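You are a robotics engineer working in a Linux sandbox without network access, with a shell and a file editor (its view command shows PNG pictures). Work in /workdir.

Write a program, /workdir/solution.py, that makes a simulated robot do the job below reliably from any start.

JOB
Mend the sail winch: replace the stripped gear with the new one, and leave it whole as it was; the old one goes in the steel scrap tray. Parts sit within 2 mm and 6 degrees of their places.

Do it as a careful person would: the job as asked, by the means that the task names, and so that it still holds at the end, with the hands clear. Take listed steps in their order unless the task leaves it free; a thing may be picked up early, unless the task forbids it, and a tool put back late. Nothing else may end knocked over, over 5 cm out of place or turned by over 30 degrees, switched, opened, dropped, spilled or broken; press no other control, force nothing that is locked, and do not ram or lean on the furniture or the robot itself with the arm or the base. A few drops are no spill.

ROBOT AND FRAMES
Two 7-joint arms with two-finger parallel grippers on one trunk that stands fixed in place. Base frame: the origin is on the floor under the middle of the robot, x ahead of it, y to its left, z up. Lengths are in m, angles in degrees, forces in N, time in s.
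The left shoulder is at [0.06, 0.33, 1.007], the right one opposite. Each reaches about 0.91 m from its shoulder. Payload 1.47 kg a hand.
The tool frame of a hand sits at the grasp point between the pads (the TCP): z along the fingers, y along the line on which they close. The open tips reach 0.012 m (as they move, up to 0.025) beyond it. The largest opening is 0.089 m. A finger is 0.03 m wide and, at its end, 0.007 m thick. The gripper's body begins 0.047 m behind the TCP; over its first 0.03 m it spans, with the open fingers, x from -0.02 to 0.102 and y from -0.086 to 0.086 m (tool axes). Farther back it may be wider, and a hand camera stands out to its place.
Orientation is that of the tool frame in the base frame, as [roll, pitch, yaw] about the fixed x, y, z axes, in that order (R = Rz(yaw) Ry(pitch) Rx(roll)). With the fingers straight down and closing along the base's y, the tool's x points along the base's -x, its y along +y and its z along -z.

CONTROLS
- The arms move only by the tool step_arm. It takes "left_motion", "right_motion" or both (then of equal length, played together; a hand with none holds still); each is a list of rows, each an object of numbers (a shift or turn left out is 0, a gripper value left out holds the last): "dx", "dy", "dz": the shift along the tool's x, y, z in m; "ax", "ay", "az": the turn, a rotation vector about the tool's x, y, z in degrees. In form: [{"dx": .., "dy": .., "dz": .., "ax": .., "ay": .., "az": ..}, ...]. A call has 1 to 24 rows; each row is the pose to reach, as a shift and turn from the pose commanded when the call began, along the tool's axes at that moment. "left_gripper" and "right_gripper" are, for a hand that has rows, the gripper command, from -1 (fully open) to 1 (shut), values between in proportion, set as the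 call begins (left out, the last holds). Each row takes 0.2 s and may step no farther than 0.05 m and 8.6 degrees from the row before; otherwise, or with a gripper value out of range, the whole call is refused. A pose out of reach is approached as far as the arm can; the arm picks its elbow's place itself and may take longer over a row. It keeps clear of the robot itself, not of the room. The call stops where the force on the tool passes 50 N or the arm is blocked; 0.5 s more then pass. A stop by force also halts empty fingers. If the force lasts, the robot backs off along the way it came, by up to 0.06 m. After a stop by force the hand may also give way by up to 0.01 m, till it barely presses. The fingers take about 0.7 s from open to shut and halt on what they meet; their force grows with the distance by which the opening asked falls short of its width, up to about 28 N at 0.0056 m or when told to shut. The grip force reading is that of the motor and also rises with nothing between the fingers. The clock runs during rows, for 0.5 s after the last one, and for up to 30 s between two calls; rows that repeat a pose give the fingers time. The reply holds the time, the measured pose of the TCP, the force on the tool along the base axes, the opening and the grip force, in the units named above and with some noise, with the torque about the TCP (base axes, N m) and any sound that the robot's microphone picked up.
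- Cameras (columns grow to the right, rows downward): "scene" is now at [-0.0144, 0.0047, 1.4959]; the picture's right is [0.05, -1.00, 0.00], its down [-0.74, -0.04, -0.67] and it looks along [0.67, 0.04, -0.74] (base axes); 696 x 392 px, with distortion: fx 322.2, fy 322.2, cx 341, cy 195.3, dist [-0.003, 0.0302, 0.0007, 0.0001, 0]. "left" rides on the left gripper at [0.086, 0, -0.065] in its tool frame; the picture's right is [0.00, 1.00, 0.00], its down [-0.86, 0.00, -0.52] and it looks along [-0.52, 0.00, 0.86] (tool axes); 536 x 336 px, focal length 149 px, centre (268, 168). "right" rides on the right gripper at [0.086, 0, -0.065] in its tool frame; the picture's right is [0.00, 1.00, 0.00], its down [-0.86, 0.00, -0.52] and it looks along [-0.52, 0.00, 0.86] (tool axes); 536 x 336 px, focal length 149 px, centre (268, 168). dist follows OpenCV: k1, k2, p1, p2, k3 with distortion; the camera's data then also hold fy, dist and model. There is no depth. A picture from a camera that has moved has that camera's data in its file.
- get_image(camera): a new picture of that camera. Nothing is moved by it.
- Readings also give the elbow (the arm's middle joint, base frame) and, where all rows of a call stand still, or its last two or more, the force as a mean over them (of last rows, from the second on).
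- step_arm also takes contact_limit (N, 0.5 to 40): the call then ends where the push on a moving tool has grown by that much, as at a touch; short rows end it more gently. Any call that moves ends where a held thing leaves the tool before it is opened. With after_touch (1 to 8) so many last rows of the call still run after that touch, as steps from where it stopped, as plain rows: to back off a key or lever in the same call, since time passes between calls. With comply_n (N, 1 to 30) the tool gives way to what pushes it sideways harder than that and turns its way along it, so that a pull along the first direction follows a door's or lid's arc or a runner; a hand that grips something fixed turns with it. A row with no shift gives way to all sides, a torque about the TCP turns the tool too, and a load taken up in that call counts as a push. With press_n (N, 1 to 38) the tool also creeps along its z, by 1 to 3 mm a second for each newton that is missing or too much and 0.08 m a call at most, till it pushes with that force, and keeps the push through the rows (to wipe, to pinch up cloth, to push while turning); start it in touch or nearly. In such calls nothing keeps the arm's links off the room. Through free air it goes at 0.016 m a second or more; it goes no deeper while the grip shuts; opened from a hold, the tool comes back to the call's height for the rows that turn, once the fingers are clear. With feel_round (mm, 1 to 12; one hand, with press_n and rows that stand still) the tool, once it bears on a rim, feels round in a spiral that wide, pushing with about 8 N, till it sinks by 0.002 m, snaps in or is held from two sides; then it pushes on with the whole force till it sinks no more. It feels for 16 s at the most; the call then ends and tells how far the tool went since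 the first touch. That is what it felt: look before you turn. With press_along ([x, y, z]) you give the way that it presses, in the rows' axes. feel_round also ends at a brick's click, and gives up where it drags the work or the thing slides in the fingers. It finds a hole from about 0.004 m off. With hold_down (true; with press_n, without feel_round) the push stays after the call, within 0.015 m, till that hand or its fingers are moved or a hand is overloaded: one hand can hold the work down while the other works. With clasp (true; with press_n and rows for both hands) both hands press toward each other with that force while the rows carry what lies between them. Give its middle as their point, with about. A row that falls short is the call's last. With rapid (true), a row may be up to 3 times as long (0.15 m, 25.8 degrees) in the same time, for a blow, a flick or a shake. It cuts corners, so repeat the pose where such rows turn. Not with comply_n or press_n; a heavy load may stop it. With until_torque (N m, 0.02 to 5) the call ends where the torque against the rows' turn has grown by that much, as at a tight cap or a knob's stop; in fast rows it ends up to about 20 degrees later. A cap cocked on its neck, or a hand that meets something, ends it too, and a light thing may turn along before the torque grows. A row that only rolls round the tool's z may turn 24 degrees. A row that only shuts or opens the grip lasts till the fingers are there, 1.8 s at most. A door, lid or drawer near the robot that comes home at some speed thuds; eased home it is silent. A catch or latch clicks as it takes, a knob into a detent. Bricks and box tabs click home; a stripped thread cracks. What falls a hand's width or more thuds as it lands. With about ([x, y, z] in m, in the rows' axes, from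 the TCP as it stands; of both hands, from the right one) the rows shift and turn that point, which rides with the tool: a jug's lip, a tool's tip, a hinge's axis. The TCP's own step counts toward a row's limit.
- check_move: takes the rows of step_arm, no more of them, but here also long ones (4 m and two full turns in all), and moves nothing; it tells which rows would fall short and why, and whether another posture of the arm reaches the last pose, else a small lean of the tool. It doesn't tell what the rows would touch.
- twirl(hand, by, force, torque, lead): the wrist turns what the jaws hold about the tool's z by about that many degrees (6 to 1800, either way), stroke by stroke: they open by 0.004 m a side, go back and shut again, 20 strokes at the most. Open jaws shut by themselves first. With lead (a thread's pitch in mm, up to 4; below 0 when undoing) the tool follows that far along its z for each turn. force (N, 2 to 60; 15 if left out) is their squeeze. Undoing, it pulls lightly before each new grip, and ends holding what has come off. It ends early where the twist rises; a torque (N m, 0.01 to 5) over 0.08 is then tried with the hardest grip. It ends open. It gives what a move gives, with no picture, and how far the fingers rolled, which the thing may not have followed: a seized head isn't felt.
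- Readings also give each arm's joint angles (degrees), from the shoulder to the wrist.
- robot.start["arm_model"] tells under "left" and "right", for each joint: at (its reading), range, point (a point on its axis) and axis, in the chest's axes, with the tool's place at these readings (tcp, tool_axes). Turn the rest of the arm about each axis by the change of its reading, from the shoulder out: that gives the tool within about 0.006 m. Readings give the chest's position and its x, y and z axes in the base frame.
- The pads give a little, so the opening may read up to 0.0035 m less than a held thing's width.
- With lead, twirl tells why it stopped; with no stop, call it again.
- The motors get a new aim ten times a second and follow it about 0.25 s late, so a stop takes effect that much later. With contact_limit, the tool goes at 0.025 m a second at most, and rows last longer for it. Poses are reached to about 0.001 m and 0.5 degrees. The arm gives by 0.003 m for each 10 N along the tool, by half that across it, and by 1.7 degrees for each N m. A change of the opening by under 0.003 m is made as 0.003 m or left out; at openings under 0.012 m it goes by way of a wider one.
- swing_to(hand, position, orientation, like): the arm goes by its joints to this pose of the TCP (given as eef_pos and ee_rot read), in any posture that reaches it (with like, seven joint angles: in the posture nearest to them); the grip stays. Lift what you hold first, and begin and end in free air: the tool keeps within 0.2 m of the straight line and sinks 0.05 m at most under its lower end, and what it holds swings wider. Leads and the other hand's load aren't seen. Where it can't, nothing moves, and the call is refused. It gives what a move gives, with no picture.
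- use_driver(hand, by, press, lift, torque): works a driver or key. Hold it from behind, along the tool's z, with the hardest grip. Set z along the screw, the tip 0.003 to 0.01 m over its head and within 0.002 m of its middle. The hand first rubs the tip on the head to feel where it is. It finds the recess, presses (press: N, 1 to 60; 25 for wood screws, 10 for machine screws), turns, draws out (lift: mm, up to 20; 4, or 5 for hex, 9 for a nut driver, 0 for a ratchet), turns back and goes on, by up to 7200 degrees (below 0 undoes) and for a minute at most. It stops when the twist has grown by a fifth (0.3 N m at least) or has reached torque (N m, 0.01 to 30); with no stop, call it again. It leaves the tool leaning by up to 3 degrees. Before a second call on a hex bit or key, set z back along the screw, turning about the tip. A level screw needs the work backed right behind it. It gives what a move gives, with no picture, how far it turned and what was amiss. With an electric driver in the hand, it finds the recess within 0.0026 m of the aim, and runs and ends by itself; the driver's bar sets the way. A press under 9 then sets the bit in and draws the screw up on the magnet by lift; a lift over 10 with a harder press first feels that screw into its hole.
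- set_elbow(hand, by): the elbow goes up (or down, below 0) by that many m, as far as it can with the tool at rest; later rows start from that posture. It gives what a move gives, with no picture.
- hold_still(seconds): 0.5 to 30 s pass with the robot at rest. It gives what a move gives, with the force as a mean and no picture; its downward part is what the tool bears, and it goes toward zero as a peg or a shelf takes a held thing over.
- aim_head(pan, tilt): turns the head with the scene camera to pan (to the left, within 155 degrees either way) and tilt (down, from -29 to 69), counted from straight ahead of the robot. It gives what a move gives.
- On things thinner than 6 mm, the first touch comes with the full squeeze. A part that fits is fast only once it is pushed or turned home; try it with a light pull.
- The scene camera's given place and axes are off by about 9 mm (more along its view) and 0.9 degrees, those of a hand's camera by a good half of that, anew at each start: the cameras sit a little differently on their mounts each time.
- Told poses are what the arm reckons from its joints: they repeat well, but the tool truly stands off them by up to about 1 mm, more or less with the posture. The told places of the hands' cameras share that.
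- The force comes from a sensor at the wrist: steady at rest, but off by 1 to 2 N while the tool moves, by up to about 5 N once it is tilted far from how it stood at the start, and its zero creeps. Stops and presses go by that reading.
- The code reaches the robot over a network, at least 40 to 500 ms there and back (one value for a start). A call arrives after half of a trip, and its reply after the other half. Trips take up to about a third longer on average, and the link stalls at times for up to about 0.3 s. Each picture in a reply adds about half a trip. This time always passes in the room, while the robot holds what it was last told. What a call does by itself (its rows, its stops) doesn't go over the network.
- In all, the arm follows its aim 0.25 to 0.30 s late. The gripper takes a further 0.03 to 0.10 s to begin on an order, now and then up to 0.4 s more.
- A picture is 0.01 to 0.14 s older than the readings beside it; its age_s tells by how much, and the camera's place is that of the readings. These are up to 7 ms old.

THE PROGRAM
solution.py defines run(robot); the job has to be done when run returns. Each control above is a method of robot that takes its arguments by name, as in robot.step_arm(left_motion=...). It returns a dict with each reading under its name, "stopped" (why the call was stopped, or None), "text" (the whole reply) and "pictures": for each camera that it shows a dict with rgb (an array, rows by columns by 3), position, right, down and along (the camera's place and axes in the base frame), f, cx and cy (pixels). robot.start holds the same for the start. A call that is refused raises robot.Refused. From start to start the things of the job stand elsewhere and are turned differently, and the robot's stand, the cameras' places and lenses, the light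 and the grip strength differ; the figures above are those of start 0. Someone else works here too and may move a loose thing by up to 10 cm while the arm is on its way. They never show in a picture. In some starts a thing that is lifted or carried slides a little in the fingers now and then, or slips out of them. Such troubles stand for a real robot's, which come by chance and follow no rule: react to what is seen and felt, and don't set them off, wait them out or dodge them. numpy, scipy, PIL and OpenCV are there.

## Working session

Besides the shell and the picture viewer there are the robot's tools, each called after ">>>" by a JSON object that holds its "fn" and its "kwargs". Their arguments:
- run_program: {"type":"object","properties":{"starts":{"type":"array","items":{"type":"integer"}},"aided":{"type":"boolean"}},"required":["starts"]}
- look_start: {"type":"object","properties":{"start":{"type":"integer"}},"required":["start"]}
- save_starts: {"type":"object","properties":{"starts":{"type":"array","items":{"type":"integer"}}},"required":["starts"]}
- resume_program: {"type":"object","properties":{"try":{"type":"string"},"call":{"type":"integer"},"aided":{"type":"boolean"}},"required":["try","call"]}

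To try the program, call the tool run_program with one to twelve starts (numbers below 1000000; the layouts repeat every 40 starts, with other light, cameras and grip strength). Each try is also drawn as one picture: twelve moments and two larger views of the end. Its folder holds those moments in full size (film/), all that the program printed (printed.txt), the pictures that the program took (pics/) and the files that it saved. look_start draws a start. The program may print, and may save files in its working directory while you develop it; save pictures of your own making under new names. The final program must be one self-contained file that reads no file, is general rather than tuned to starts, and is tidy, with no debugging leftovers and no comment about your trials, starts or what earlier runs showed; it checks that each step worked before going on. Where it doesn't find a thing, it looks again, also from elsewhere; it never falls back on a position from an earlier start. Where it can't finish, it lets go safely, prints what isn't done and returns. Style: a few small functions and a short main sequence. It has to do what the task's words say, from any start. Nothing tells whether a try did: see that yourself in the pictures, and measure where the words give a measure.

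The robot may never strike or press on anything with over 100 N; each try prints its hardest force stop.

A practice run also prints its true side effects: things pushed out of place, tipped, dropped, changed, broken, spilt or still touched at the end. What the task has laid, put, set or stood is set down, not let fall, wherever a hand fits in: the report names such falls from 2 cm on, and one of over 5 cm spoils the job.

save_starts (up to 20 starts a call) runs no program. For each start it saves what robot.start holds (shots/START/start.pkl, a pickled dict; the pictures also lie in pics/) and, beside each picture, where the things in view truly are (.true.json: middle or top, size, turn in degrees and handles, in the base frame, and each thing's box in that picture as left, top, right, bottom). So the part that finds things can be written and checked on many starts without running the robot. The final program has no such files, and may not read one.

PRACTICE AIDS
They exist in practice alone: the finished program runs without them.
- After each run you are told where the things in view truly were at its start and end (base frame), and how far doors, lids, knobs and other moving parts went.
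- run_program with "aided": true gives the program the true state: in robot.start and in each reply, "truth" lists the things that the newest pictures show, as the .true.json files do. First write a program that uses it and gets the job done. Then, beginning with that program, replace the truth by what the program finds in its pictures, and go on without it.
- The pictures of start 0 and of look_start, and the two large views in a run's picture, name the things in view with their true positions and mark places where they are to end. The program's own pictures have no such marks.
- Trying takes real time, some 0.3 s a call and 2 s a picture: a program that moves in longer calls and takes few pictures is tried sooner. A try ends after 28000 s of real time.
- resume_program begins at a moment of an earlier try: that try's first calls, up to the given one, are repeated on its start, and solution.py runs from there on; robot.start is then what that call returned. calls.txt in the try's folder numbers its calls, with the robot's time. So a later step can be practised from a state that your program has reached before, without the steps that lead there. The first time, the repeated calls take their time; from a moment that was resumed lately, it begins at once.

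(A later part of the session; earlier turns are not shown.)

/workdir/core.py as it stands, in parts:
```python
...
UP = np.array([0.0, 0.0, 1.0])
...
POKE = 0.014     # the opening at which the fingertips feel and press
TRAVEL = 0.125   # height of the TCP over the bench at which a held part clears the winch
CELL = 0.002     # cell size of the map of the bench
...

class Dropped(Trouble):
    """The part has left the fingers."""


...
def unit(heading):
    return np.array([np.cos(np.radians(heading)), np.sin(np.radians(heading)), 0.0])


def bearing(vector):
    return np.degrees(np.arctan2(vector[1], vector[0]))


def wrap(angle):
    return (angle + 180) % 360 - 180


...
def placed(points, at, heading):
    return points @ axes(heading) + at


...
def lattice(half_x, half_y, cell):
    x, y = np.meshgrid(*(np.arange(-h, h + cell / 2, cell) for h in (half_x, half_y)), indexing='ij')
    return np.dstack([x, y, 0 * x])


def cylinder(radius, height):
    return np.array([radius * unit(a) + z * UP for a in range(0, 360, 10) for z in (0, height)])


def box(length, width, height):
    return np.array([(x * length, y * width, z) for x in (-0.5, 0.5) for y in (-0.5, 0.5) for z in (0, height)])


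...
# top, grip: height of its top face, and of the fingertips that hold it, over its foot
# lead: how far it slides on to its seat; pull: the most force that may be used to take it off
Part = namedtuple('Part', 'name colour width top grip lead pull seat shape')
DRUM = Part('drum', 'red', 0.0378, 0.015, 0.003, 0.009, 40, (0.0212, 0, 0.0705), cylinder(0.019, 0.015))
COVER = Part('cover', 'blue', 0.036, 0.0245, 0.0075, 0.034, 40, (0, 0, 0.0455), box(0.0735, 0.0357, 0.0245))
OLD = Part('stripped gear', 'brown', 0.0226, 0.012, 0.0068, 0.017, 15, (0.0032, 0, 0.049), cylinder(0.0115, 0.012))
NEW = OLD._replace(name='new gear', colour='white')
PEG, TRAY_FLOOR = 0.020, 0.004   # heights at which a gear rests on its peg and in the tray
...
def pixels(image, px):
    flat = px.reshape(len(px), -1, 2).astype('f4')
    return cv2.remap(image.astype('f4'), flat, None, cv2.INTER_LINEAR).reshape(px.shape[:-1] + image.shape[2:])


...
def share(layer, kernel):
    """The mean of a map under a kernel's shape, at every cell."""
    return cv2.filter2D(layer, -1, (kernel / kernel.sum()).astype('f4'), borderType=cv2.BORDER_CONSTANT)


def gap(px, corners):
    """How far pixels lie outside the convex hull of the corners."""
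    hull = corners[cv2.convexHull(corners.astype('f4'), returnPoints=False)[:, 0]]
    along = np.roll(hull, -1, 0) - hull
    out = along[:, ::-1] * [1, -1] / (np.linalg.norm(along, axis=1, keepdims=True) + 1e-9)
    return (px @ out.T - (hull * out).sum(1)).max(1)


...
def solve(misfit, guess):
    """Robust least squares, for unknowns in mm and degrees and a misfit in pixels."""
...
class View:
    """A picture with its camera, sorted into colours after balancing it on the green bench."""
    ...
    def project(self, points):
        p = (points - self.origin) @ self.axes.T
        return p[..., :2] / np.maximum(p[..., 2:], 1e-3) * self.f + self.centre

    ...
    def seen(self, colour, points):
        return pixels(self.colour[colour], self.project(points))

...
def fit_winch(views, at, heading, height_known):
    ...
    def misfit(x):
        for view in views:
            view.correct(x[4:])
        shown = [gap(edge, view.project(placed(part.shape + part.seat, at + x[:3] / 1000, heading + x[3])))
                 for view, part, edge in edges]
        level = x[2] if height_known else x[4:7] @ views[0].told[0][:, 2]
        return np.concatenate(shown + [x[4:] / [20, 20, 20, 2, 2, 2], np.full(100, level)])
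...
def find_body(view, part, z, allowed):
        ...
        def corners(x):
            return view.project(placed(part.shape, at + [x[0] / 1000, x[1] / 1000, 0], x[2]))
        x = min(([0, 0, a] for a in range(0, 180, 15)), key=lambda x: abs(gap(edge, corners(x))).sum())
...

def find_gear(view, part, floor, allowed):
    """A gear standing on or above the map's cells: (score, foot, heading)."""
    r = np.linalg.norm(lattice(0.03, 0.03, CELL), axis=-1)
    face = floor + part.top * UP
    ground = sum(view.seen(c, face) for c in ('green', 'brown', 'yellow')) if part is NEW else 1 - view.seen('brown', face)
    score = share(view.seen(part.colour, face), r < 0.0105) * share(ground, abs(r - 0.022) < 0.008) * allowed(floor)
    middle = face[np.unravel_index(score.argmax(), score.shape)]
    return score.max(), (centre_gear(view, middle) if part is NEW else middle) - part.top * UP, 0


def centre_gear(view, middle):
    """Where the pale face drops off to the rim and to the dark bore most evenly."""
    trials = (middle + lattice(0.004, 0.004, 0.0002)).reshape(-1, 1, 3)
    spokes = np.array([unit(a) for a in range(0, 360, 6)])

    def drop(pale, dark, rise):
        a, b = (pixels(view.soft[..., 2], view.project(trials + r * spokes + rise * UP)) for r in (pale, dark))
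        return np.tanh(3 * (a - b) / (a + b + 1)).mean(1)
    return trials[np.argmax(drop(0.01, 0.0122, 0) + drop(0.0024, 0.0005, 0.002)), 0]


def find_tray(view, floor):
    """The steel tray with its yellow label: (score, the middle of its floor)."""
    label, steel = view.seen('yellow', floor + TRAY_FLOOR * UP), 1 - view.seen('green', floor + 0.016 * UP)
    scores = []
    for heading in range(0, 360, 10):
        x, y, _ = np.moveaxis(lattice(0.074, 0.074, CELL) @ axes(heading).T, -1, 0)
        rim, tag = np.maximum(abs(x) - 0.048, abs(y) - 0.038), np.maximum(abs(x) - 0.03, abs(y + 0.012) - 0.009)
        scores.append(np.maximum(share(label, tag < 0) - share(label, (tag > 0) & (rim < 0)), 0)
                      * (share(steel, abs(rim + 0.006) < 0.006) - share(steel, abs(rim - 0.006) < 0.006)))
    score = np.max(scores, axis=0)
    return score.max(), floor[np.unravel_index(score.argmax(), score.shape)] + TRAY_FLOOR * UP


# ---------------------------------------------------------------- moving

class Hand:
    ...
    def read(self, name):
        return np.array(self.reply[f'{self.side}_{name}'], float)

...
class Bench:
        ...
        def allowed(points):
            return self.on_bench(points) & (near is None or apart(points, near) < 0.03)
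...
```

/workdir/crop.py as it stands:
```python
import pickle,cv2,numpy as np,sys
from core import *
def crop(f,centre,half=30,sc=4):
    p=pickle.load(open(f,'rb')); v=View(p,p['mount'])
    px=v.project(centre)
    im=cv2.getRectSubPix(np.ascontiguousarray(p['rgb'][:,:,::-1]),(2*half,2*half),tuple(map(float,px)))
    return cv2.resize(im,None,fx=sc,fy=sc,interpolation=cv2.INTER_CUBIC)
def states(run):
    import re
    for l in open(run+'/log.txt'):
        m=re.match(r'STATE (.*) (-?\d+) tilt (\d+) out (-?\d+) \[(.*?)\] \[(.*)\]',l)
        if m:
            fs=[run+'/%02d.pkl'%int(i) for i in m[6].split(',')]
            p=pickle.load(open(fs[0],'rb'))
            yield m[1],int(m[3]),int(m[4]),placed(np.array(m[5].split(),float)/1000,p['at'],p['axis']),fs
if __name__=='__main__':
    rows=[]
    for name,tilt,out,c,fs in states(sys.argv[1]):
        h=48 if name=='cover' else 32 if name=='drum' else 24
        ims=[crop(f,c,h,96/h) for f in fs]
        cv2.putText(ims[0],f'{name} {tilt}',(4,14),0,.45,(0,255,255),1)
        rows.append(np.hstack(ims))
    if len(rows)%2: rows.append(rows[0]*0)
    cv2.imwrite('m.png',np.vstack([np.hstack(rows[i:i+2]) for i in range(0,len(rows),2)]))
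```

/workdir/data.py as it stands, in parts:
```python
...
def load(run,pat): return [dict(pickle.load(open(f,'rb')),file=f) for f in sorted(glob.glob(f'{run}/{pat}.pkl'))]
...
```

```bash
cd /workdir && for s in 84 70 85 86 87 88; do echo == $s; grep -E 'STATE|^T |blocked|passe|leant|ELBOW' runs/021_start$s/log.txt | sed -e 's/\[[0-9, ]*\]$//' | cut -c1-130 | awk '!/ELBOW/||n++<2'; done; grep -B6 -m1 '^T the arm' runs/021_start70/log.txt | cut -c1-330;  grep -B3 -m1 '^T the arm' runs/021_start88/log.txt | cut -c1-330
```

```text
== 84
ELBOW [ 0.3038 -0.1991  1.1169] [ 0.3109 -0.2839  1.1599] None 100.4
STATE stripped gear 0 tilt 39 out 0 [-66. 147.   8.] 
STATE stripped gear 0 tilt 41 out 0 [ 7. 51.  8.] 
ELBOW [ 0.3021 -0.2061  1.1279] [ 0.3021 -0.2061  1.1279] None 266.8
STATE new gear 78 tilt 90 out -148 [161.  62.  11.] 
STATE new gear 78 tilt 180 out -148 [158.  48.   7.] 
STATE new gear 0 tilt 114 out 0 [-66.  94.  12.] 
T a place is out of reach
T a place is out of reach
T a place is out of reach
T a place is out of reach
STATE new gear 0 tilt 41 out 0 [300. -86.   8.] 
T a place is out of reach
== 70
ELBOW [ 0.1949 -0.163   1.213 ] [ 0.2172 -0.252   1.247 ] None 91.5
STATE stripped gear 0 tilt 180 out 0 [16. 33. 17.] 
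. {} stops so far: 1, the hardest at 206 N stopped in row 1 (right hand): the force on the tool passed its limit at 206 N (the rea
T the arm was stopped: stopped in row 1 (right hand): the force on the tool passed its limit at 206 N (the readings are from after
ELBOW [ 0.2621 -0.2921  1.223 ] [ 0.2621 -0.2921  1.223 ] None 212.5
STATE new gear 78 tilt 180 out -169 [-141.   48.    8.] 
STATE new gear 78 tilt 42 out -169 [-140.   17.    9.] 
STATE new gear 0 tilt 41 out 0 [-88.  27.   9.] 
T lost
== 85
ELBOW [ 0.1931 -0.1872  1.2321] [ 0.1988 -0.2819  1.266 ] None 113.5
T lost
ELBOW [ 0.283  -0.1891  1.1448] [ 0.283  -0.1891  1.1448] None 266.6
STATE new gear 45 tilt 39 out -152 [171. -16.   8.] 
STATE new gear 0 tilt 39 out 0 [-71.  73.   8.] 
T no grip
== 86
ELBOW [ 0.2   -0.112  1.154] [ 0.2388 -0.1889  1.1982] None 96.7
STATE stripped gear 0 tilt 90 out 0 [ 2. 79. 11.] 
T no grip
ELBOW [ 0.2199 -0.3001  1.2561] [ 0.2199 -0.3001  1.2561] None 260.8
STATE new gear 45 tilt 41 out -169 [-91.  99.   8.] 
STATE new gear 50 tilt 90 out -169 [-91.  97.  11.] 
T lost
== 87
ELBOW [ 0.194  -0.1089  1.154 ] [ 0.2309 -0.181   1.2002] None 107.8
T gone [-0.4272  0.0057  0.0081]
ELBOW [ 0.2171 -0.2828  1.256 ] [ 0.2171 -0.2828  1.256 ] None 207.7
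STATE new gear 45 tilt 42 out -169 [-95.  95.   8.] 
STATE new gear 50 tilt 90 out -169 [-94.  95.  11.] 
STATE new gear 78 tilt 180 out -169 [-95.  96.   7.] 
STATE new gear 0 tilt 42 out 0 [-45.  98.   8.] 
T gone [-0.4125 -0.2433  0.0081]
== 88
ELBOW [0.0851 0.3159 1.303 ] [0.0851 0.3159 1.303 ] None 108.3
STATE stripped gear 0 tilt 39 out 0 [17. 85.  8.] 
. {} stops so far: 1, the hardest at 50 N stopped in row 1 (left hand): the force on the tool passed its limit at 50 N (the readin
T the arm was stopped: stopped in row 1 (left hand): the force on the tool passed its limit at 50 N (the readings are from after t
ELBOW [0.159  0.374  1.2841] [0.155  0.3469 1.288 ] None 286.4
STATE new gear 45 tilt 39 out 173 [-101.   93.    8.] 
STATE new gear 50 tilt 90 out 173 [-103.   92.   11.] 
T a place is out of reach
STATE new gear 78 tilt 90 out 173 [-77.  93.  11.] 
T a place is out of reach
look 12
look 13
look 14
look 15
STATE stripped gear 0 tilt 180 out 0 [16. 33. 17.] [12, 13, 14, 15]
. {} stops so far: 1, the hardest at 206 N stopped in row 1 (right hand): the force on the tool passed its limit at 206 N (the readings are from after the stop); t t=173 p=[15.9 43.4 60. ] h=-0.0 l=-0.2 w=0.0389 F=[-12.8  -0.9   2.3] e=[-0.21  1.2 ]
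T the arm was stopped: stopped in row 1 (right hand): the force on the tool passed its limit at 206 N (the readings are from after the stop); the commanded pose is now the measured one
. {'contact_limit': 3}  touch t=220 p=[16.5 84.7 48.2] h=89.8 l=0.1 w=0.0399 F=[ 0.2 -0.3  0.1] e=[0.36 1.29]
. {'contact_limit': 3}  touch t=232 p=[15.8 85.1 39.1] h=45.2 l=0.0 w=0.0399 F=[-0.4 -0.4  1.9] e=[0.36 1.29]
. {} stops so far: 1, the hardest at 50 N stopped in row 1 (left hand): the force on the tool passed its limit at 50 N (the readings are from after the stop); the t=235 p=[15.8 82.9 42.9] h=44.7 l=-0.5 w=0.0000 F=[0.1 0.1 0.1] e=[0.35 1.29]
T the arm was stopped: stopped in row 1 (left hand): the force on the tool passed its limit at 50 N (the readings are from after the stop); the commanded pose is now the measured one
```

```bash
cd /workdir && for s in 84 70 85 86 87 88; do grep -oE 'e=\[[^]]*\]' runs/021_start$s/log.txt | tr -d 'e=[]' | awk 'NR==1{a=b=$1} {if($1<a)a=$1; if($1>b)b=$1} END{print a,b}'; done; cat > crop2.py <<'E'
from crop import *
import glob
rows=[]
for run in sorted(glob.glob('runs/021*')):
    for name,tilt,out,c,fs in states(run):
        if name!=sys.argv[1] or len(fs)<3: continue
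        ims=[crop(f,c,24,2.6) for f in fs]
        while len(ims)<4: ims.append(ims[0]*0)
        cv2.putText(ims[0],f'{run[-2:]} {tilt}',(4,14),0,.45,(0,255,255),1)
        rows.append(np.hstack(ims))
while len(rows)%3: rows.append(rows[0]*0)
cv2.imwrite('m.png',np.vstack([np.hstack(rows[i:i+3]) for i in range(0,len(rows),3)]))
E
sed -i 's/\\\[(\.\*)\\\]/\\[(.+)\\]/' crop.py; python3 crop2.py 'new gear'
```

```text
-0.3 -0.11
-0.35 -0.1
-0.27 -0.11
-0.31 -0.11
-0.37 -0.1
0.06 0.4
```

View /workdir/m.png

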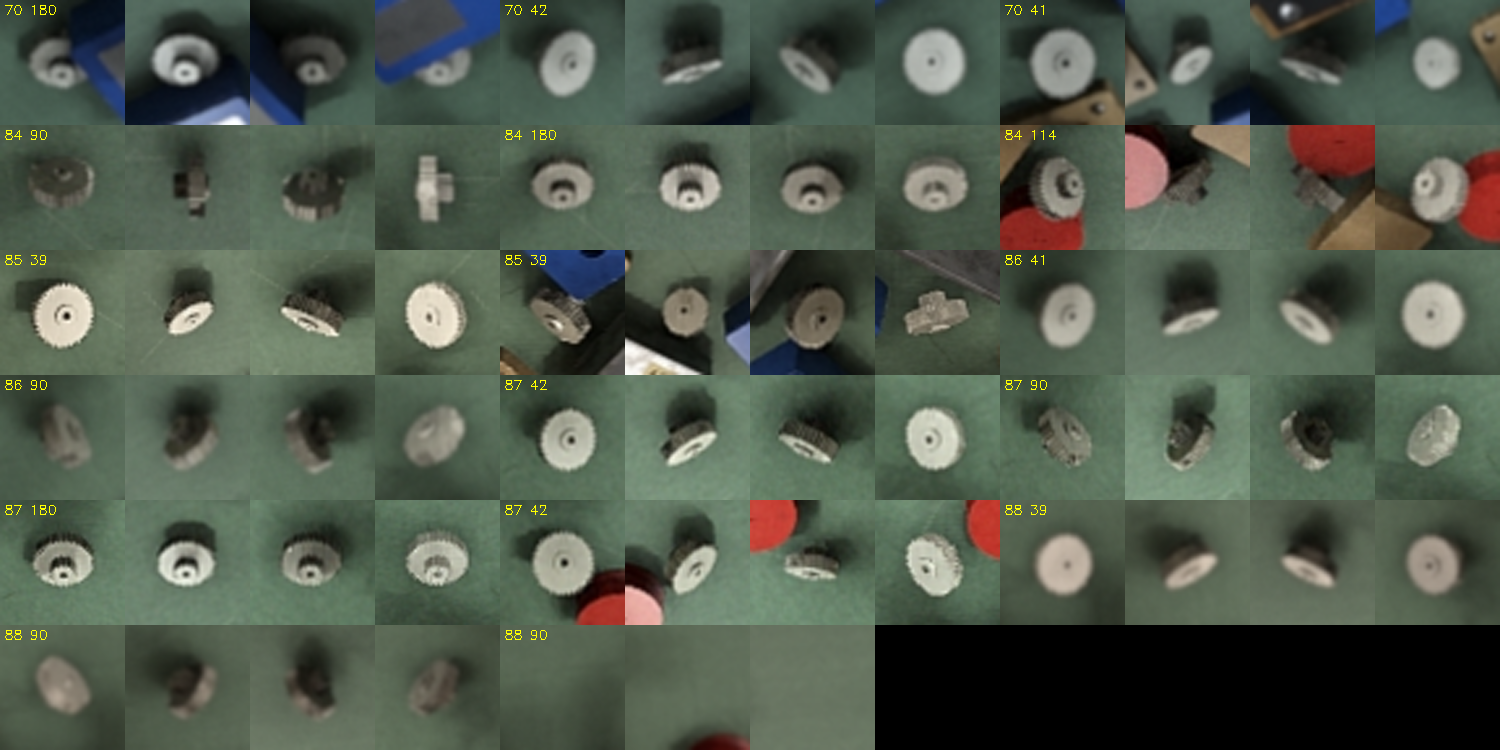

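```bash
cd /workdir && cat > crop3.py <<'E'
from crop import *
import glob
def chroma(p):
    v=View(p,p['mount'])
    r,g,b=cv2.split(v.soft)
    bench = (2 * g - r - b > 0.24 * g) & (g > r) & (g > b) & (g > 30)
    r,g,b=cv2.split(v.soft * np.float32([82, 100, 83]) / np.median(v.soft[bench], 0))
    s=r+g+b+6
    return v,(r-g)/s,(g-b)/s,g,bench
if __name__=='__main__':
  rows=[]
  for run in sorted(glob.glob('runs/021*')):
    for name,tilt,out,c,fs in states(run):
        if name!=sys.argv[1] or len(fs)<4: continue
        ims=[]
        for f in fs:
            p=pickle.load(open(f,'rb')); v,warm,yel,g,bench=chroma(p)
            im=np.clip(np.dstack([128-(yel)*1500,0*g+128,128+warm*1500]),0,255).astype('u1')
            im=cv2.getRectSubPix(im,(48,48),tuple(map(float,v.project(c))))
            ims.append(cv2.resize(im,None,fx=2.6,fy=2.6,interpolation=cv2.INTER_CUBIC))
        px=v.project(c).astype(int)
        print(run[-2:],tilt,'bench %.3f %.3f'%(np.median(warm[bench]),np.median(yel[bench])),'gear %.3f %.3f'%(np.median(warm[px[1]-4:px[1]+5,px[0]-4:px[0]+5]),np.median(yel[px[1]-4:px[1]+5,px[0]-4:px[0]+5])))
        cv2.putText(ims[0],f'{run[-2:]} {tilt}',(4,14),0,.45,(0,255,255),1)
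        rows.append(np.hstack(ims))
  while len(rows)%3: rows.append(rows[0]*0)
  cv2.imwrite('m.png',np.vstack([np.hstack(rows[i:i+3]) for i in range(0,len(rows),3)]))
E
python3 crop3.py 'new gear'
```

```text
70 180 bench -0.065 0.062 gear -0.038 -0.125
70 42 bench -0.066 0.063 gear 0.016 0.021
70 41 bench -0.067 0.062 gear 0.015 0.024
84 90 bench -0.066 0.061 gear 0.011 0.020
84 180 bench -0.066 0.061 gear 0.011 0.025
84 114 bench -0.066 0.062 gear 0.011 0.027
85 39 bench -0.065 0.062 gear 0.001 0.022
85 39 bench -0.067 0.063 gear 0.004 0.035
86 41 bench -0.065 0.062 gear 0.006 0.022
86 90 bench -0.065 0.062 gear 0.004 0.031
87 42 bench -0.066 0.063 gear 0.007 0.024
87 90 bench -0.066 0.064 gear 0.004 0.035
87 180 bench -0.066 0.063 gear 0.009 0.027
87 42 bench -0.065 0.063 gear 0.008 0.024
88 39 bench -0.068 0.066 gear 0.005 0.021
88 90 bench -0.068 0.066 gear -0.001 0.040
```

View /workdir/m.png

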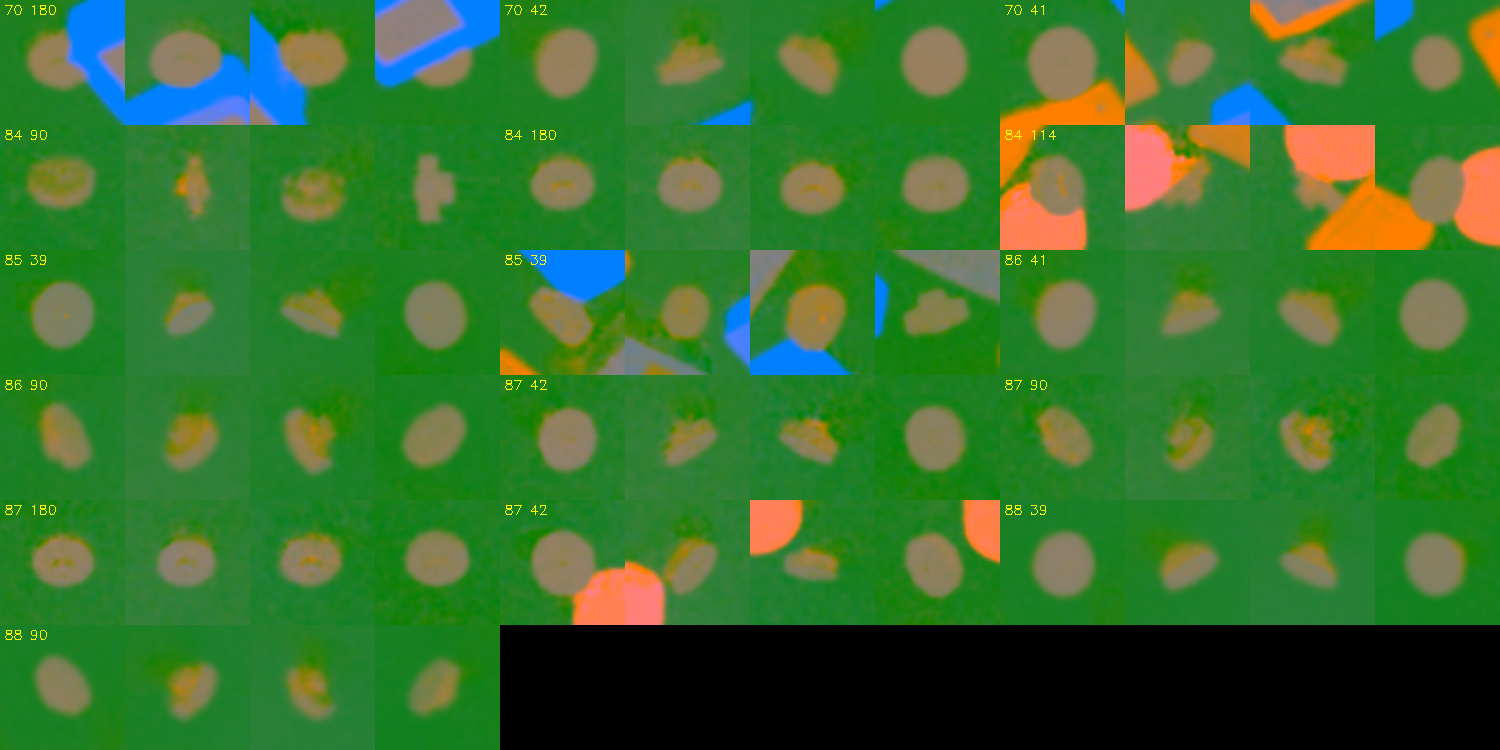

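```bash
cd /workdir && cat > pose.py <<'E'
from core import *
import core
GEAR = np.r_[cylinder(0.0115, 0.006) + 0.006 * UP, cylinder(0.0045, 0.014)]
OLD = OLD._replace(shape=GEAR); NEW = NEW._replace(shape=GEAR)
PART = {p.name: p for p in (DRUM, COVER, OLD, NEW)}
_init = View.__init__
def init(self, picture, mount=np.zeros(6)):
    _init(self, picture, mount)
    r, g, b = cv2.split(self.soft)
    bench = (2 * g - r - b > 0.24 * g) & (g > r) & (g > b) & (g > 30)
    r, g, b = cv2.split(self.soft * np.float32([82, 100, 83]) / np.median(self.soft[bench], 0))
    warm, yellow = (r - g) / (r + g + b + 30), (g - b) / (r + g + b + 30)
    self.colour['grey'] = (abs(warm - 0.005) < 0.033) & (abs(yellow - 0.025) < 0.045) & (g > 18)
    self.colour['bronze'] = (warm > 0.01) & (yellow > 0.6 * warm) & (yellow > 0.04)
View.__init__ = init

def hue(part): return 'grey' if part is NEW else 'bronze' if part is OLD else part.colour

def fit_pose(views, part, rough):
    """How a fallen part lies, from its silhouettes: (score, middle, rotation)."""
    shape = part.shape - (part.grip + part.top) / 2 * UP
    size = np.linalg.norm(shape, axis=1).max()
    trials = rough + lattice(0.02, 0.02, CELL)[:, :, None] + np.arange(0, 0.1 if part in (DRUM, COVER) else 0.016, CELL)[:, None] * UP
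    votes = sum(pixels(cv2.GaussianBlur(view.colour[hue(part)] - 1.0 * view.colour['green'], (0, 0), 500 * size), view.project(trials)) for view in views)
    at = trials[np.unravel_index(votes.argmax(), votes.shape)]
    patches = []
    for view in views:
        px = view.project(at) + lattice(1.5, 1.5, 0.06)[..., :2].reshape(-1, 2) * view.f * size / np.linalg.norm(at - view.origin)
        patches.append((view, px, pixels(view.colour[hue(part)], px), pixels(view.colour['green'], px)))

    def turn(x):
        return Rotation.from_euler('ZXZ', x[3:], degrees=True)

    def misfit(x):
        corners = turn(x).apply(shape) + at + x[:3] / 1000
        inside = [0.5 - 0.5 * np.tanh(gap(px, view.project(corners))) for view, px, _, _ in patches]
        return np.concatenate([(own + bare) * i - own for i, (_, _, own, bare) in zip(inside, patches)])
    starts = [min((np.array([0, 0, 0, yaw, tilt, 0.0]) for yaw in range(0, 360, 20)), key=lambda x: (misfit(x) ** 2).sum()) for tilt in (10, 40, 90, 170)]
    x = min((solve(misfit, x) for x in starts), key=lambda x: (misfit(x) ** 2).sum())
    return 1 - (misfit(x) ** 2).sum() / sum(own.sum() + 1 for _, _, own, _ in patches), at + x[:3] / 1000, turn(x)
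E
cat > t20.py <<'E'
from pose import *
from crop import states
import glob,pickle,time,sys
from multiprocessing import Pool
def one(a):
    run,name,tilt,out,c,fs=a
    ps=[pickle.load(open(f,'rb')) for f in fs]; views=[View(p,p['mount']) for p in ps]
    rng=np.random.default_rng(0); t=time.time()
    s,m,R=fit_pose(views,PART[name],np.r_[c[:2]+rng.uniform(-.008,.008,2),ps[0]['at'][2]+0.004])
    up=R.apply(UP)
    return '%s %-13s tilt %3d | s %.2f tilt %3.0f az %4.0f err %s %.1fs'%(run[-2:],name,tilt,s,np.degrees(np.arccos(up[2])),wrap(bearing(up)-out) if out else 999,np.round((m-c)*1000),time.time()-t)
if __name__=='__main__':
    cv2.setNumThreads(0)
    jobs=[(run,)+s for run in sorted(glob.glob('runs/02[01]*')) for s in states(run) if len(s[-1])>2]
    print('\n'.join(sorted(Pool(6).map(one,jobs),key=lambda l:l[3:25])))
E
nproc; OMP_NUM_THREADS=1 OPENBLAS_NUM_THREADS=1 python3 t20.py
```

```text
2
81 cover         tilt   0 | s 0.98 tilt   1 az  152 err [1. 1. 4.] 2.1s
62 cover         tilt  90 | s 0.96 tilt  89 az   -1 err [-2.  0. -0.] 2.8s
81 cover         tilt  90 | s 0.97 tilt  90 az  179 err [ 4. -0.  1.] 2.4s
81 cover         tilt  90 | s 0.96 tilt  88 az   -0 err [-4.  0.  1.] 3.5s
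84 cover         tilt  90 | s 0.97 tilt  90 az  -38 err [-4.  0.  1.] 2.3s
81 cover         tilt 180 | s 0.99 tilt 179 az   -8 err [ 0.  1. -3.] 2.5s
84 cover         tilt 180 | s 0.99 tilt   1 az  166 err [ 0. -1.  5.] 2.3s
62 drum          tilt   0 | s 0.99 tilt 178 az -167 err [ 0. -1. -1.] 3.2s
81 drum          tilt   0 | s 0.99 tilt   2 az    7 err [1. 1. 3.] 3.0s
84 drum          tilt   0 | s 0.98 tilt   0 az  101 err [ 0. -0.  3.] 3.0s
62 drum          tilt  86 | s 0.99 tilt  88 az  179 err [ 1. -0. -0.] 2.7s
62 drum          tilt  90 | s 0.99 tilt  92 az  179 err [ 1.  0. -0.] 3.8s
81 drum          tilt  90 | s 0.98 tilt  91 az -177 err [3. 0. 0.] 3.4s
81 drum          tilt  90 | s 0.98 tilt  90 az   -4 err [-0.  2.  0.] 3.9s
84 drum          tilt  90 | s 0.98 tilt  92 az  180 err [1. 1. 1.] 3.3s
84 drum          tilt  90 | s 0.98 tilt  91 az -178 err [ 2. -1.  1.] 2.9s
62 drum          tilt 180 | s 0.99 tilt 178 az  166 err [-0. -0. -1.] 2.9s
81 drum          tilt 180 | s 0.98 tilt   2 az  -12 err [1. 1. 3.] 3.3s
84 drum          tilt 180 | s 0.99 tilt   1 az   38 err [ 1. -1.  3.] 2.9s
85 new gear      tilt  39 | s 0.92 tilt  33 az    7 err [-0. -1.  2.] 3.4s
85 new gear      tilt  39 | s 0.78 tilt  32 az  999 err [ 1. -1.  2.] 3.1s
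88 new gear      tilt  39 | s 0.88 tilt  30 az    1 err [-1.  0.  3.] 1.9s
70 new gear      tilt  41 | s 0.82 tilt  27 az  999 err [ 0. -1.  2.] 3.4s
86 new gear      tilt  41 | s 0.89 tilt  31 az  -12 err [-1. -1.  3.] 4.0s
70 new gear      tilt  42 | s 0.89 tilt  30 az  -13 err [-1. -0.  1.] 3.5s
87 new gear      tilt  42 | s 0.93 tilt  37 az    4 err [-2.  0.  3.] 2.7s
87 new gear      tilt  42 | s 0.87 tilt  32 az  999 err [-1. -1.  3.] 2.4s
84 new gear      tilt  90 | s 0.91 tilt  91 az   50 err [-0. -4.  0.] 3.0s
86 new gear      tilt  90 | s 0.90 tilt  86 az  -11 err [-3. -0.  2.] 3.2s
87 new gear      tilt  90 | s 0.90 tilt  87 az -177 err [-1.  0.  2.] 3.6s
88 new gear      tilt  90 | s 0.91 tilt  89 az   -1 err [-3.  0.  1.] 3.5s
88 new gear      tilt  90 | s 0.71 tilt  86 az  163 err [-34.  29.   0.] 2.3s
84 new gear      tilt 114 | s 0.83 tilt 125 az  999 err [ 2. -2. -1.] 3.1s
70 new gear      tilt 180 | s 0.80 tilt 170 az  -39 err [ 2. -0. -2.] 3.6s
84 new gear      tilt 180 | s 0.91 tilt   1 az  -69 err [-0. -1. -0.] 2.8s
87 new gear      tilt 180 | s 0.93 tilt   1 az   83 err [-1.  0. -1.] 3.2s
81 stripped gear tilt   0 | s 0.96 tilt   1 az   45 err [1. 0. 3.] 3.3s
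81 stripped gear tilt  39 | s 0.96 tilt  36 az    7 err [-1. -0.  2.] 3.1s
84 stripped gear tilt  39 | s 0.84 tilt  33 az  999 err [ 1. -2.  2.] 3.4s
88 stripped gear tilt  39 | s 0.88 tilt  20 az  999 err [ 2. -2.  2.] 3.5s
84 stripped gear tilt  41 | s 0.49 tilt  15 az  999 err [22. 14. 18.] 6.3s
81 stripped gear tilt  90 | s 0.91 tilt  85 az  175 err [0. 0. 0.] 3.6s
86 stripped gear tilt  90 | s 0.91 tilt  90 az  999 err [-1.  0.  0.] 3.3s
70 stripped gear tilt 180 | s 0.45 tilt 171 az  999 err [ 7. 14. -3.] 6.2s
```

```bash
cd /workdir && cat > t21.py <<'E'
from crop3 import *
for run in sorted(glob.glob('runs/02[01]*')):
    for name,tilt,out,c,fs in states(run):
        if name!='stripped gear': continue
        s=''
        for f in fs:
            p=pickle.load(open(f,'rb')); v,warm,yel,g,bench=chroma(p)
            px=v.project(c+0.002*UP).astype(int); w=np.s_[px[1]-3:px[1]+4,px[0]-3:px[0]+4]
            s+=' gear %.2f %.2f g%3.0f'%(np.median(warm[w]),np.median(yel[w]),np.median(g[w]))
        q=v.project(placed(np.array([[x,y,0.008] for x in np.linspace(-.045,.045,9) for y in (-0.026,0.026)]),p['at'],p['axis']))
        a,b=pixels(warm,q),pixels(yel,q); k=a>0.05
        print(run[-2:],tilt,s,'| wood %.2f %.2f'%(np.median(a[k]),np.median(b[k])))
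E
python3 t21.py 2>/dev/null; python3 crop2.py 'stripped gear'
```

```text
81 39  gear 0.10 0.14 g 89 gear 0.10 0.17 g 87 gear 0.11 0.19 g 38 gear 0.12 0.19 g 82 | wood 0.08 0.11
81 0  gear 0.12 0.17 g 71 gear 0.06 0.08 g134 gear 0.11 0.17 g 76 gear 0.12 0.19 g 92 | wood 0.08 0.11
81 90  gear 0.13 0.18 g 56 gear 0.08 0.13 g 26 gear 0.11 0.17 g 38 gear 0.11 0.19 g 83 | wood 0.07 0.11
70 180  gear 0.11 0.18 g 77 gear 0.04 0.05 g122 gear 0.12 0.20 g 64 gear 0.14 0.23 g 72 | wood 0.09 0.11
84 39  gear 0.14 0.20 g 65 gear 0.10 0.16 g 63 gear 0.13 0.19 g 45 gear 0.10 0.15 g 93 | wood 0.07 0.13
84 41  gear 0.09 0.14 g138 gear 0.12 0.19 g 62 gear 0.10 0.17 g 91 gear 0.09 0.14 g 97 | wood 0.09 0.12
86 90  gear 0.11 0.18 g 95 gear 0.12 0.19 g 30 gear 0.12 0.16 g 57 gear 0.14 0.21 g 63 | wood 0.08 0.14
88 39  gear 0.13 0.20 g 38 gear 0.12 0.18 g 49 gear 0.12 0.19 g 46 gear 0.11 0.17 g 34 | wood 0.09 0.12
```

View /workdir/m.png

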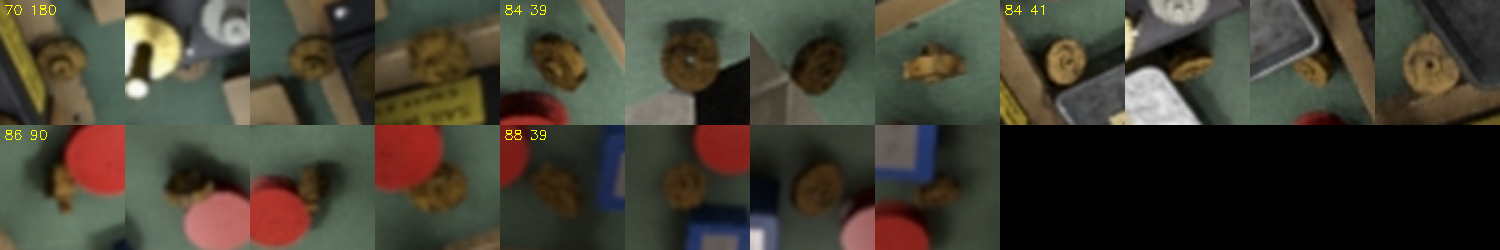

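```bash
cd /workdir && grep -B4 -m1 '^T a place' runs/021_start88/log.txt | cut -c1-200; python3 - <<'E'
s=open('/workdir/core.py').read()
def rep(a,b,n=1):
    global s
    assert s.count(a)==n,(a,s.count(a))
    s=s.replace(a,b)
def between(a,b,new):
    global s
    i=s.index(a); j=s.index(b,i)
    s=s[:i]+new+s[j:]

rep('''class Dropped(Trouble):
    """The part has left the fingers."""''','''class Mishap(Trouble):
    """A part has left the fingers, or cannot be taken as it lies."""''')
rep('''TRAVEL = 0.125 ''','''SPARE = 0.014    # how much wider than a part the fingers open to take it
TRAVEL = 0.125 ''')
rep('''def cylinder(radius, height):
    return np.array([radius * unit(a) + z * UP for a in range(0, 360, 10) for z in (0, height)])
''','''def peak(scores, places):
    return places[np.unravel_index(scores.argmax(), scores.shape)]


def cylinder(radius, *heights):
    return np.array([radius * unit(a) + z * UP for a in range(0, 360, 10) for z in heights])
''')
rep('''# lead: how far it slides on to its seat; pull: the most force that may be used to take it off
Part = namedtuple('Part', 'name colour width top grip lead pull seat shape')''','''# lead: how far it slides on to its seat; pull: the most force that may be used to take it off
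# shape: the corners of its convex pieces
Part = namedtuple('Part', 'name colour width top grip lead pull seat shape')''')
rep("cylinder(0.019, 0.015))","[cylinder(0.019, 0, 0.015)])")
rep("box(0.0735, 0.0357, 0.0245))","[box(0.0735, 0.0357, 0.0245)])")
rep("(0.0032, 0, 0.049), cylinder(0.0115, 0.012))","(0.0032, 0, 0.049),\n           [cylinder(0.0115, 0.006, 0.012), cylinder(0.0045, 0, 0.014)])")
rep("colour='white')","colour='grey')")
rep("placed(part.shape + part.seat,","placed(part.shape[0] + part.seat,")
rep("placed(part.shape, at +","placed(part.shape[0], at +")
rep('''                           white=''','''                           grey=(abs(warm - 0.005) < 0.033) & (abs(yellow - 0.025) < 0.045) & (g > 18),
                           white=''')
between('def find_gear(','def centre_gear','''def find_gear(view, colour, floor, allowed):
    """A gear of this colour standing on the cells of a map: (score, foot, heading)."""
    r = np.linalg.norm(lattice(0.03, 0.03, CELL), axis=-1)
    face = floor + OLD.top * UP
    ground = sum(view.seen(c, face) for c in ('green', 'brown', 'yellow'))
    if colour == 'brown':
        ground = 1 - view.seen(colour, face)
    score = share(view.seen(colour, face), r < 0.0105) * share(ground, abs(r - 0.022) < 0.008) * allowed(floor)
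    middle = centre_gear(view, peak(score, face)) if colour == 'white' else peak(score, face)
    return score.max(), middle - OLD.top * UP, 0


''')
rep("floor[np.unravel_index(score.argmax(), score.shape)] + TRAY_FLOOR * UP","peak(score, floor) + TRAY_FLOOR * UP")
rep('''# ---------------------------------------------------------------- moving
''','''def fit_pose(views, part, rough):
    """How a part lies over a rough place on the bench, from its silhouettes: (score, middle, rotation)."""
    pieces = part.shape - np.mean(part.shape, (0, 1))
    size = np.linalg.norm(pieces, axis=-1).max()
    trials = rough + lattice(0.024, 0.024, CELL)[:, :, None] + np.arange(0, 2.8 * part.width, CELL)[:, None] * UP
    labels = [view.colour[part.colour] - 1.0 * view.colour['green'] for view in views]
    at = peak(sum(pixels(cv2.GaussianBlur(label, (0, 0), 400 * size), view.project(trials))
                  for view, label in zip(views, labels)), trials)
    window = lattice(1.5, 1.5, 0.06).reshape(-1, 3)[:, :2] * size
    patches = [view.project(at) + window * view.f / np.linalg.norm(at - view.origin) for view in views]
    shown = np.concatenate([pixels(label, px) for label, px in zip(labels, patches)])

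    def turn(x):
        return Rotation.from_euler('ZXZ', x[3:], degrees=True)

    def misfit(x):
        body = pieces @ turn(x).as_matrix().T + at + x[:3] / 1000
        out = [np.min([gap(px, view.project(piece)) for piece in body], 0) for view, px in zip(views, patches)]
        afloat = np.tanh(400 * (body[..., 2].min() - rough[2]))
        return np.r_[abs(shown) * (1 - np.tanh(np.concatenate(out))) / 2 - np.maximum(shown, 0), np.full(400, afloat / 2)]

    def error(x):
        return (misfit(x) ** 2).sum()
    starts = [min(([0, 0, 0, yaw, tilt, 0] for yaw in range(0, 360, 20)), key=error) for tilt in (10, 40, 90, 170)]
    x = min((solve(misfit, start) for start in starts), key=error)
    middle, rot = at + x[:3] / 1000, turn(x)
    if part in (DRUM, COVER) and sum(shows_top(view, part, middle, rot) for view in views) < 0:
        rot = rot * Rotation.from_euler('x', np.pi)
    return 1 - (misfit(x)[:len(shown)] ** 2).sum() / (np.maximum(shown, 0).sum() + 1), middle, rot


def shows_top(view, part, middle, rot):
    """Over 0 if the cover's label is on its top, or the drum's dark bore underneath, when it is turned so."""
    facing = rot.apply(UP) @ (view.origin - middle)
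    face = middle + (lattice(0.012, 0.012, CELL) + np.sign(facing) * part.top / 2 * UP) @ rot.as_matrix().T
    red = pixels(view.soft[..., 0], view.project(face)) + 1
    return facing * (red[4:9, 4:9].min() / np.median(red) - 0.7 if part is DRUM else view.seen('grey', face).mean() - 0.2)


# ---------------------------------------------------------------- moving
''')
open('/workdir/core.py','w').write(s)
E
sed -i 's/^from pose import \*/from core import *\nPART = {p.name: p for p in (DRUM, COVER, OLD, NEW)}/; s/ps\[0\]\[.at.\]\[2\]+0.004/ps[0]["at"][2]/; s/Pool(6)/Pool(2)/' t20.py; OMP_NUM_THREADS=1 OPENBLAS_NUM_THREADS=1 python3 t20.py
```

```text
. {} left hand out of reach, approached as far as the arm can: row 1 (row 1: joint 6, 7 at its end (1 is at the shoulder); short by 0.001 m and 7.0 degrees) stops so far: 1, t  t=449 p=[-74.7  74.9 12
. {} left hand out of reach, approached as far as the arm can: row 1 (row 1: joint 6, 7 at its end (1 is at the shoulder); short by 0.001 m and 7.0 degrees) stops so far: 1, t  t=450 p=[-73.7  75.2 12
. {} left hand out of reach, approached as far as the arm can: row 1 (row 1: joint 6, 7 at its end (1 is at the shoulder); short by 0.001 m and 7.0 degrees) stops so far: 1, t  t=451 p=[-72.5  75.3 12
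. {} left hand out of reach, approached as far as the arm can: row 1 (row 1: joint 6, 7 at its end (1 is at the shoulder); short by 0.001 m and 7.0 degrees) stops so far: 1, t  t=453 p=[-71.5  75.4 12
T a place is out of reachmultiprocessing.pool.RemoteTraceback: 
"""
Traceback (most recent call last):
  File "/workdir/t20.py", line 10, in one
    s,m,R=fit_pose(views,PART[name],np.r_[c[:2]+rng.uniform(-.008,.008,2),ps[0]["at"][2]])
          ~~~~~~~~^^^^^^^^^^^^^^^^^^^^^^^^^^^^^^^^^^^^^^^^^^^^^^^^^^^^^^^^^^^^^^^^^^^^^^^^
  File "/workdir/core.py", line 296, in fit_pose
    starts = [min(([0, 0, 0, yaw, tilt, 0] for yaw in range(0, 360, 20)), key=error) for tilt in (10, 40, 90, 170)]
              ~~~^^^^^^^^^^^^^^^^^^^^^^^^^^^^^^^^^^^^^^^^^^^^^^^^^^^^^^^^^^^^^^^^^^^
  File "/workdir/core.py", line 295, in error
    return (misfit(x) ** 2).sum()
            ~~~~~~^^^
  File "/workdir/core.py", line 289, in misfit
    body = pieces @ turn(x).as_matrix().T + at + x[:3] / 1000
                                                 ~~~~~~^~~~~~
TypeError: unsupported operand type(s) for /: 'list' and 'int'
"""

The above exception was the direct cause of the following exception:

Traceback (most recent call last):
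  File "/workdir/t20.py", line 16, in <module>
    print('\n'.join(sorted(Pool(2).map(one,jobs),key=lambda l:l[3:25])))
                           ~~~~~~~~~~~^^^^^^^^^^
TypeError: unsupported operand type(s) for /: 'list' and 'int'
```

```bash
cd /workdir && sed -i 's/min((\[0, 0, 0, yaw, tilt, 0\] for yaw/min((np.r_[0, 0, 0, yaw, tilt, 0] for yaw/' core.py; OMP_NUM_THREADS=1 OPENBLAS_NUM_THREADS=1 python3 t20.py; grep -E 'GRIP|DOWN|STATE|ELBOW|reach' runs/021_start88/log.txt | tail -24 | sed -e 's/left hand out of reach, approached as far as the arm can//' | cut -c1-200 | head -14
```

```text
81 cover         tilt   0 | s 0.98 tilt   0 az  113 err [1. 1. 1.] 0.8s
62 cover         tilt  90 | s 0.96 tilt  91 az   -0 err [ 1. -1. -0.] 0.7s
81 cover         tilt  90 | s 0.96 tilt  90 az   -0 err [0. 1. 0.] 0.8s
81 cover         tilt  90 | s 0.96 tilt  92 az  180 err [-0.  1.  0.] 0.7s
84 cover         tilt  90 | s 0.97 tilt  90 az  -38 err [-0. -1.  1.] 0.7s
81 cover         tilt 180 | s 0.98 tilt 180 az  -13 err [0. 1. 0.] 0.7s
84 cover         tilt 180 | s 0.99 tilt 179 az -118 err [ 0. -1.  1.] 0.7s
62 drum          tilt   0 | s 0.99 tilt   3 az   10 err [ 0. -1.  0.] 1.0s
81 drum          tilt   0 | s 0.99 tilt   2 az  -11 err [1. 1. 1.] 1.0s
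84 drum          tilt   0 | s 0.98 tilt   3 az -125 err [ 0. -0.  1.] 1.1s
62 drum          tilt  86 | s 0.99 tilt  88 az  179 err [-0. -1. -1.] 1.2s
62 drum          tilt  90 | s 0.99 tilt  88 az   -1 err [ 0. -0. -1.] 1.2s
81 drum          tilt  90 | s 0.98 tilt  90 az    3 err [1. 1. 0.] 1.1s
81 drum          tilt  90 | s 0.98 tilt  90 az  176 err [1. 1. 0.] 1.1s
84 drum          tilt  90 | s 0.98 tilt  88 az   -1 err [ 0. -0.  0.] 0.9s
84 drum          tilt  90 | s 0.98 tilt  92 az -178 err [ 0. -1.  0.] 1.2s
62 drum          tilt 180 | s 0.98 tilt 177 az  174 err [-0. -0.  1.] 1.1s
81 drum          tilt 180 | s 0.98 tilt 178 az -177 err [1. 1. 1.] 1.1s
84 drum          tilt 180 | s 0.99 tilt 178 az -153 err [ 1. -1.  1.] 1.0s
85 new gear      tilt  39 | s 0.93 tilt  32 az    6 err [ 1. -0.  1.] 2.2s
85 new gear      tilt  39 | s 0.78 tilt  29 az  999 err [-0. -0.  1.] 1.9s
88 new gear      tilt  39 | s 0.89 tilt  27 az    2 err [-0.  0.  1.] 1.5s
70 new gear      tilt  41 | s 0.83 tilt  26 az  999 err [ 1. -0.  0.] 2.0s
86 new gear      tilt  41 | s 0.90 tilt  30 az  -12 err [-1. -0.  1.] 1.7s
70 new gear      tilt  42 | s 0.90 tilt  29 az  -14 err [-1. -0.  0.] 2.0s
87 new gear      tilt  42 | s 0.94 tilt  34 az    3 err [-1.  0.  1.] 2.0s
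87 new gear      tilt  42 | s 0.88 tilt  31 az  999 err [-0. -0.  1.] 1.7s
84 new gear      tilt  90 | s 0.92 tilt  91 az   54 err [-0. -3.  1.] 2.0s
86 new gear      tilt  90 | s 0.91 tilt  88 az   -9 err [-1. -0.  1.] 2.4s
87 new gear      tilt  90 | s 0.93 tilt  88 az    1 err [-1.  0.  1.] 2.1s
88 new gear      tilt  90 | s 0.92 tilt  89 az   -0 err [-1. -0.  1.] 1.8s
88 new gear      tilt  90 | s 0.45 tilt  94 az   54 err [ 18. -36.  47.] 3.5s
84 new gear      tilt 114 | s 0.84 tilt 114 az  999 err [ 1. -2.  0.] 1.8s
70 new gear      tilt 180 | s 0.82 tilt 167 az  -46 err [ 2. -0. -1.] 1.9s
84 new gear      tilt 180 | s 0.92 tilt 178 az  -37 err [-0. -1. -0.] 1.8s
87 new gear      tilt 180 | s 0.93 tilt 177 az -122 err [-0.  0. -0.] 1.5s
81 stripped gear tilt   0 | s 0.99 tilt   3 az   19 err [1. 0. 1.] 1.9s
81 stripped gear tilt  39 | s 0.99 tilt  38 az    7 err [0. 0. 1.] 2.1s
84 stripped gear tilt  39 | s 0.96 tilt  34 az  999 err [ 0. -2.  1.] 2.8s
88 stripped gear tilt  39 | s 0.95 tilt  26 az  999 err [ 2. -1.  1.] 1.7s
84 stripped gear tilt  41 | s 0.58 tilt 157 az  999 err [ 2. -1.  8.] 3.5s
81 stripped gear tilt  90 | s 0.98 tilt  88 az   -2 err [-0.  1.  0.] 2.2s
86 stripped gear tilt  90 | s 0.94 tilt  86 az  999 err [-1. -0.  0.] 2.1s
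70 stripped gear tilt 180 | s 0.47 tilt  10 az  999 err [ 9. 15. -8.] 2.9s
GRIP new gear t=343 p=[-108.8   87.5   29.8] h=37.9 l=-0.1 w=0.0231 F=[-0.1  0.2  0.3] e=[0.31 1.26]
ELBOW [0.152  0.318  1.2899] [0.152  0.318  1.2899] None 346.6
DOWN t=352 p=[-94.5  97.6  32.1] h=38.0 l=-50.0 w=0.0231 F=[0.3 0.1 0.2] e=[0.31 1.22]
ELBOW [0.1431 0.32   1.293 ] [0.1431 0.32   1.293 ] None 358.6
STATE new gear 50 tilt 90 out 173 [-103.   92.   11.] [28, 29, 30, 31]
GRIP new gear t=401 p=[-110.7   87.2   31.7] h=37.8 l=-0.1 w=0.0225 F=[-0.1  0.   0.5] e=[0.3  1.26]
ELBOW [0.151  0.313  1.2901] [0.1519 0.3131 1.29  ] None 404.9
. {} : row 11 (row 11: joint 6 at its end (1 is at the shoulder); short by 0.004 m and 5.0 degrees) stops so far: 1, th  t=408 p=[-87.7 101.8  77. ] h=37.7 l=-72.6 w=0.0225 F=[0.3 0.5 0. ] e=[0.27 1.1
DOWN t=413 p=[-87.7 101.9  36.2] h=37.9 l=-77.7 w=0.0225 F=[0.6 0.1 0.2] e=[0.06 0.92]
ELBOW [0.262  0.1452 1.1239] [0.251 0.245 1.219] None 421.3
. {} : row 2 (row 2: joint 6, 7 at its end (1 is at the shoulder); short by 0.001 m and 8.0 degrees) stops so far: 1, t  t=448 p=[-75.6  74.6 124.5] h=89.9 l=-0.1 w=0.0888 F=[-0.2  0.2  0.2] e=[0.15 1
. {} : row 1 (row 1: joint 6, 7 at its end (1 is at the shoulder); short by 0.001 m and 7.0 degrees) stops so far: 1, t  t=449 p=[-74.7  74.9 124.4] h=89.9 l=-0.1 w=0.0888 F=[-0.2  0.1  0.1] e=[0.15 1
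. {} : row 1 (row 1: joint 6, 7 at its end (1 is at the shoulder); short by 0.001 m and 7.0 degrees) stops so far: 1, t  t=450 p=[-73.7  75.2 123.4] h=90.4 l=-0.1 w=0.0888 F=[-0.1 -0.1  0.3] e=[0.15 1
. {} : row 1 (row 1: joint 6, 7 at its end (1 is at the shoulder); short by 0.001 m and 7.0 degrees) stops so far: 1, t  t=451 p=[-72.5  75.3 123.6] h=90.9 l=-0.1 w=0.0888 F=[0.1 0.  0.3] e=[0.15 1.07
```

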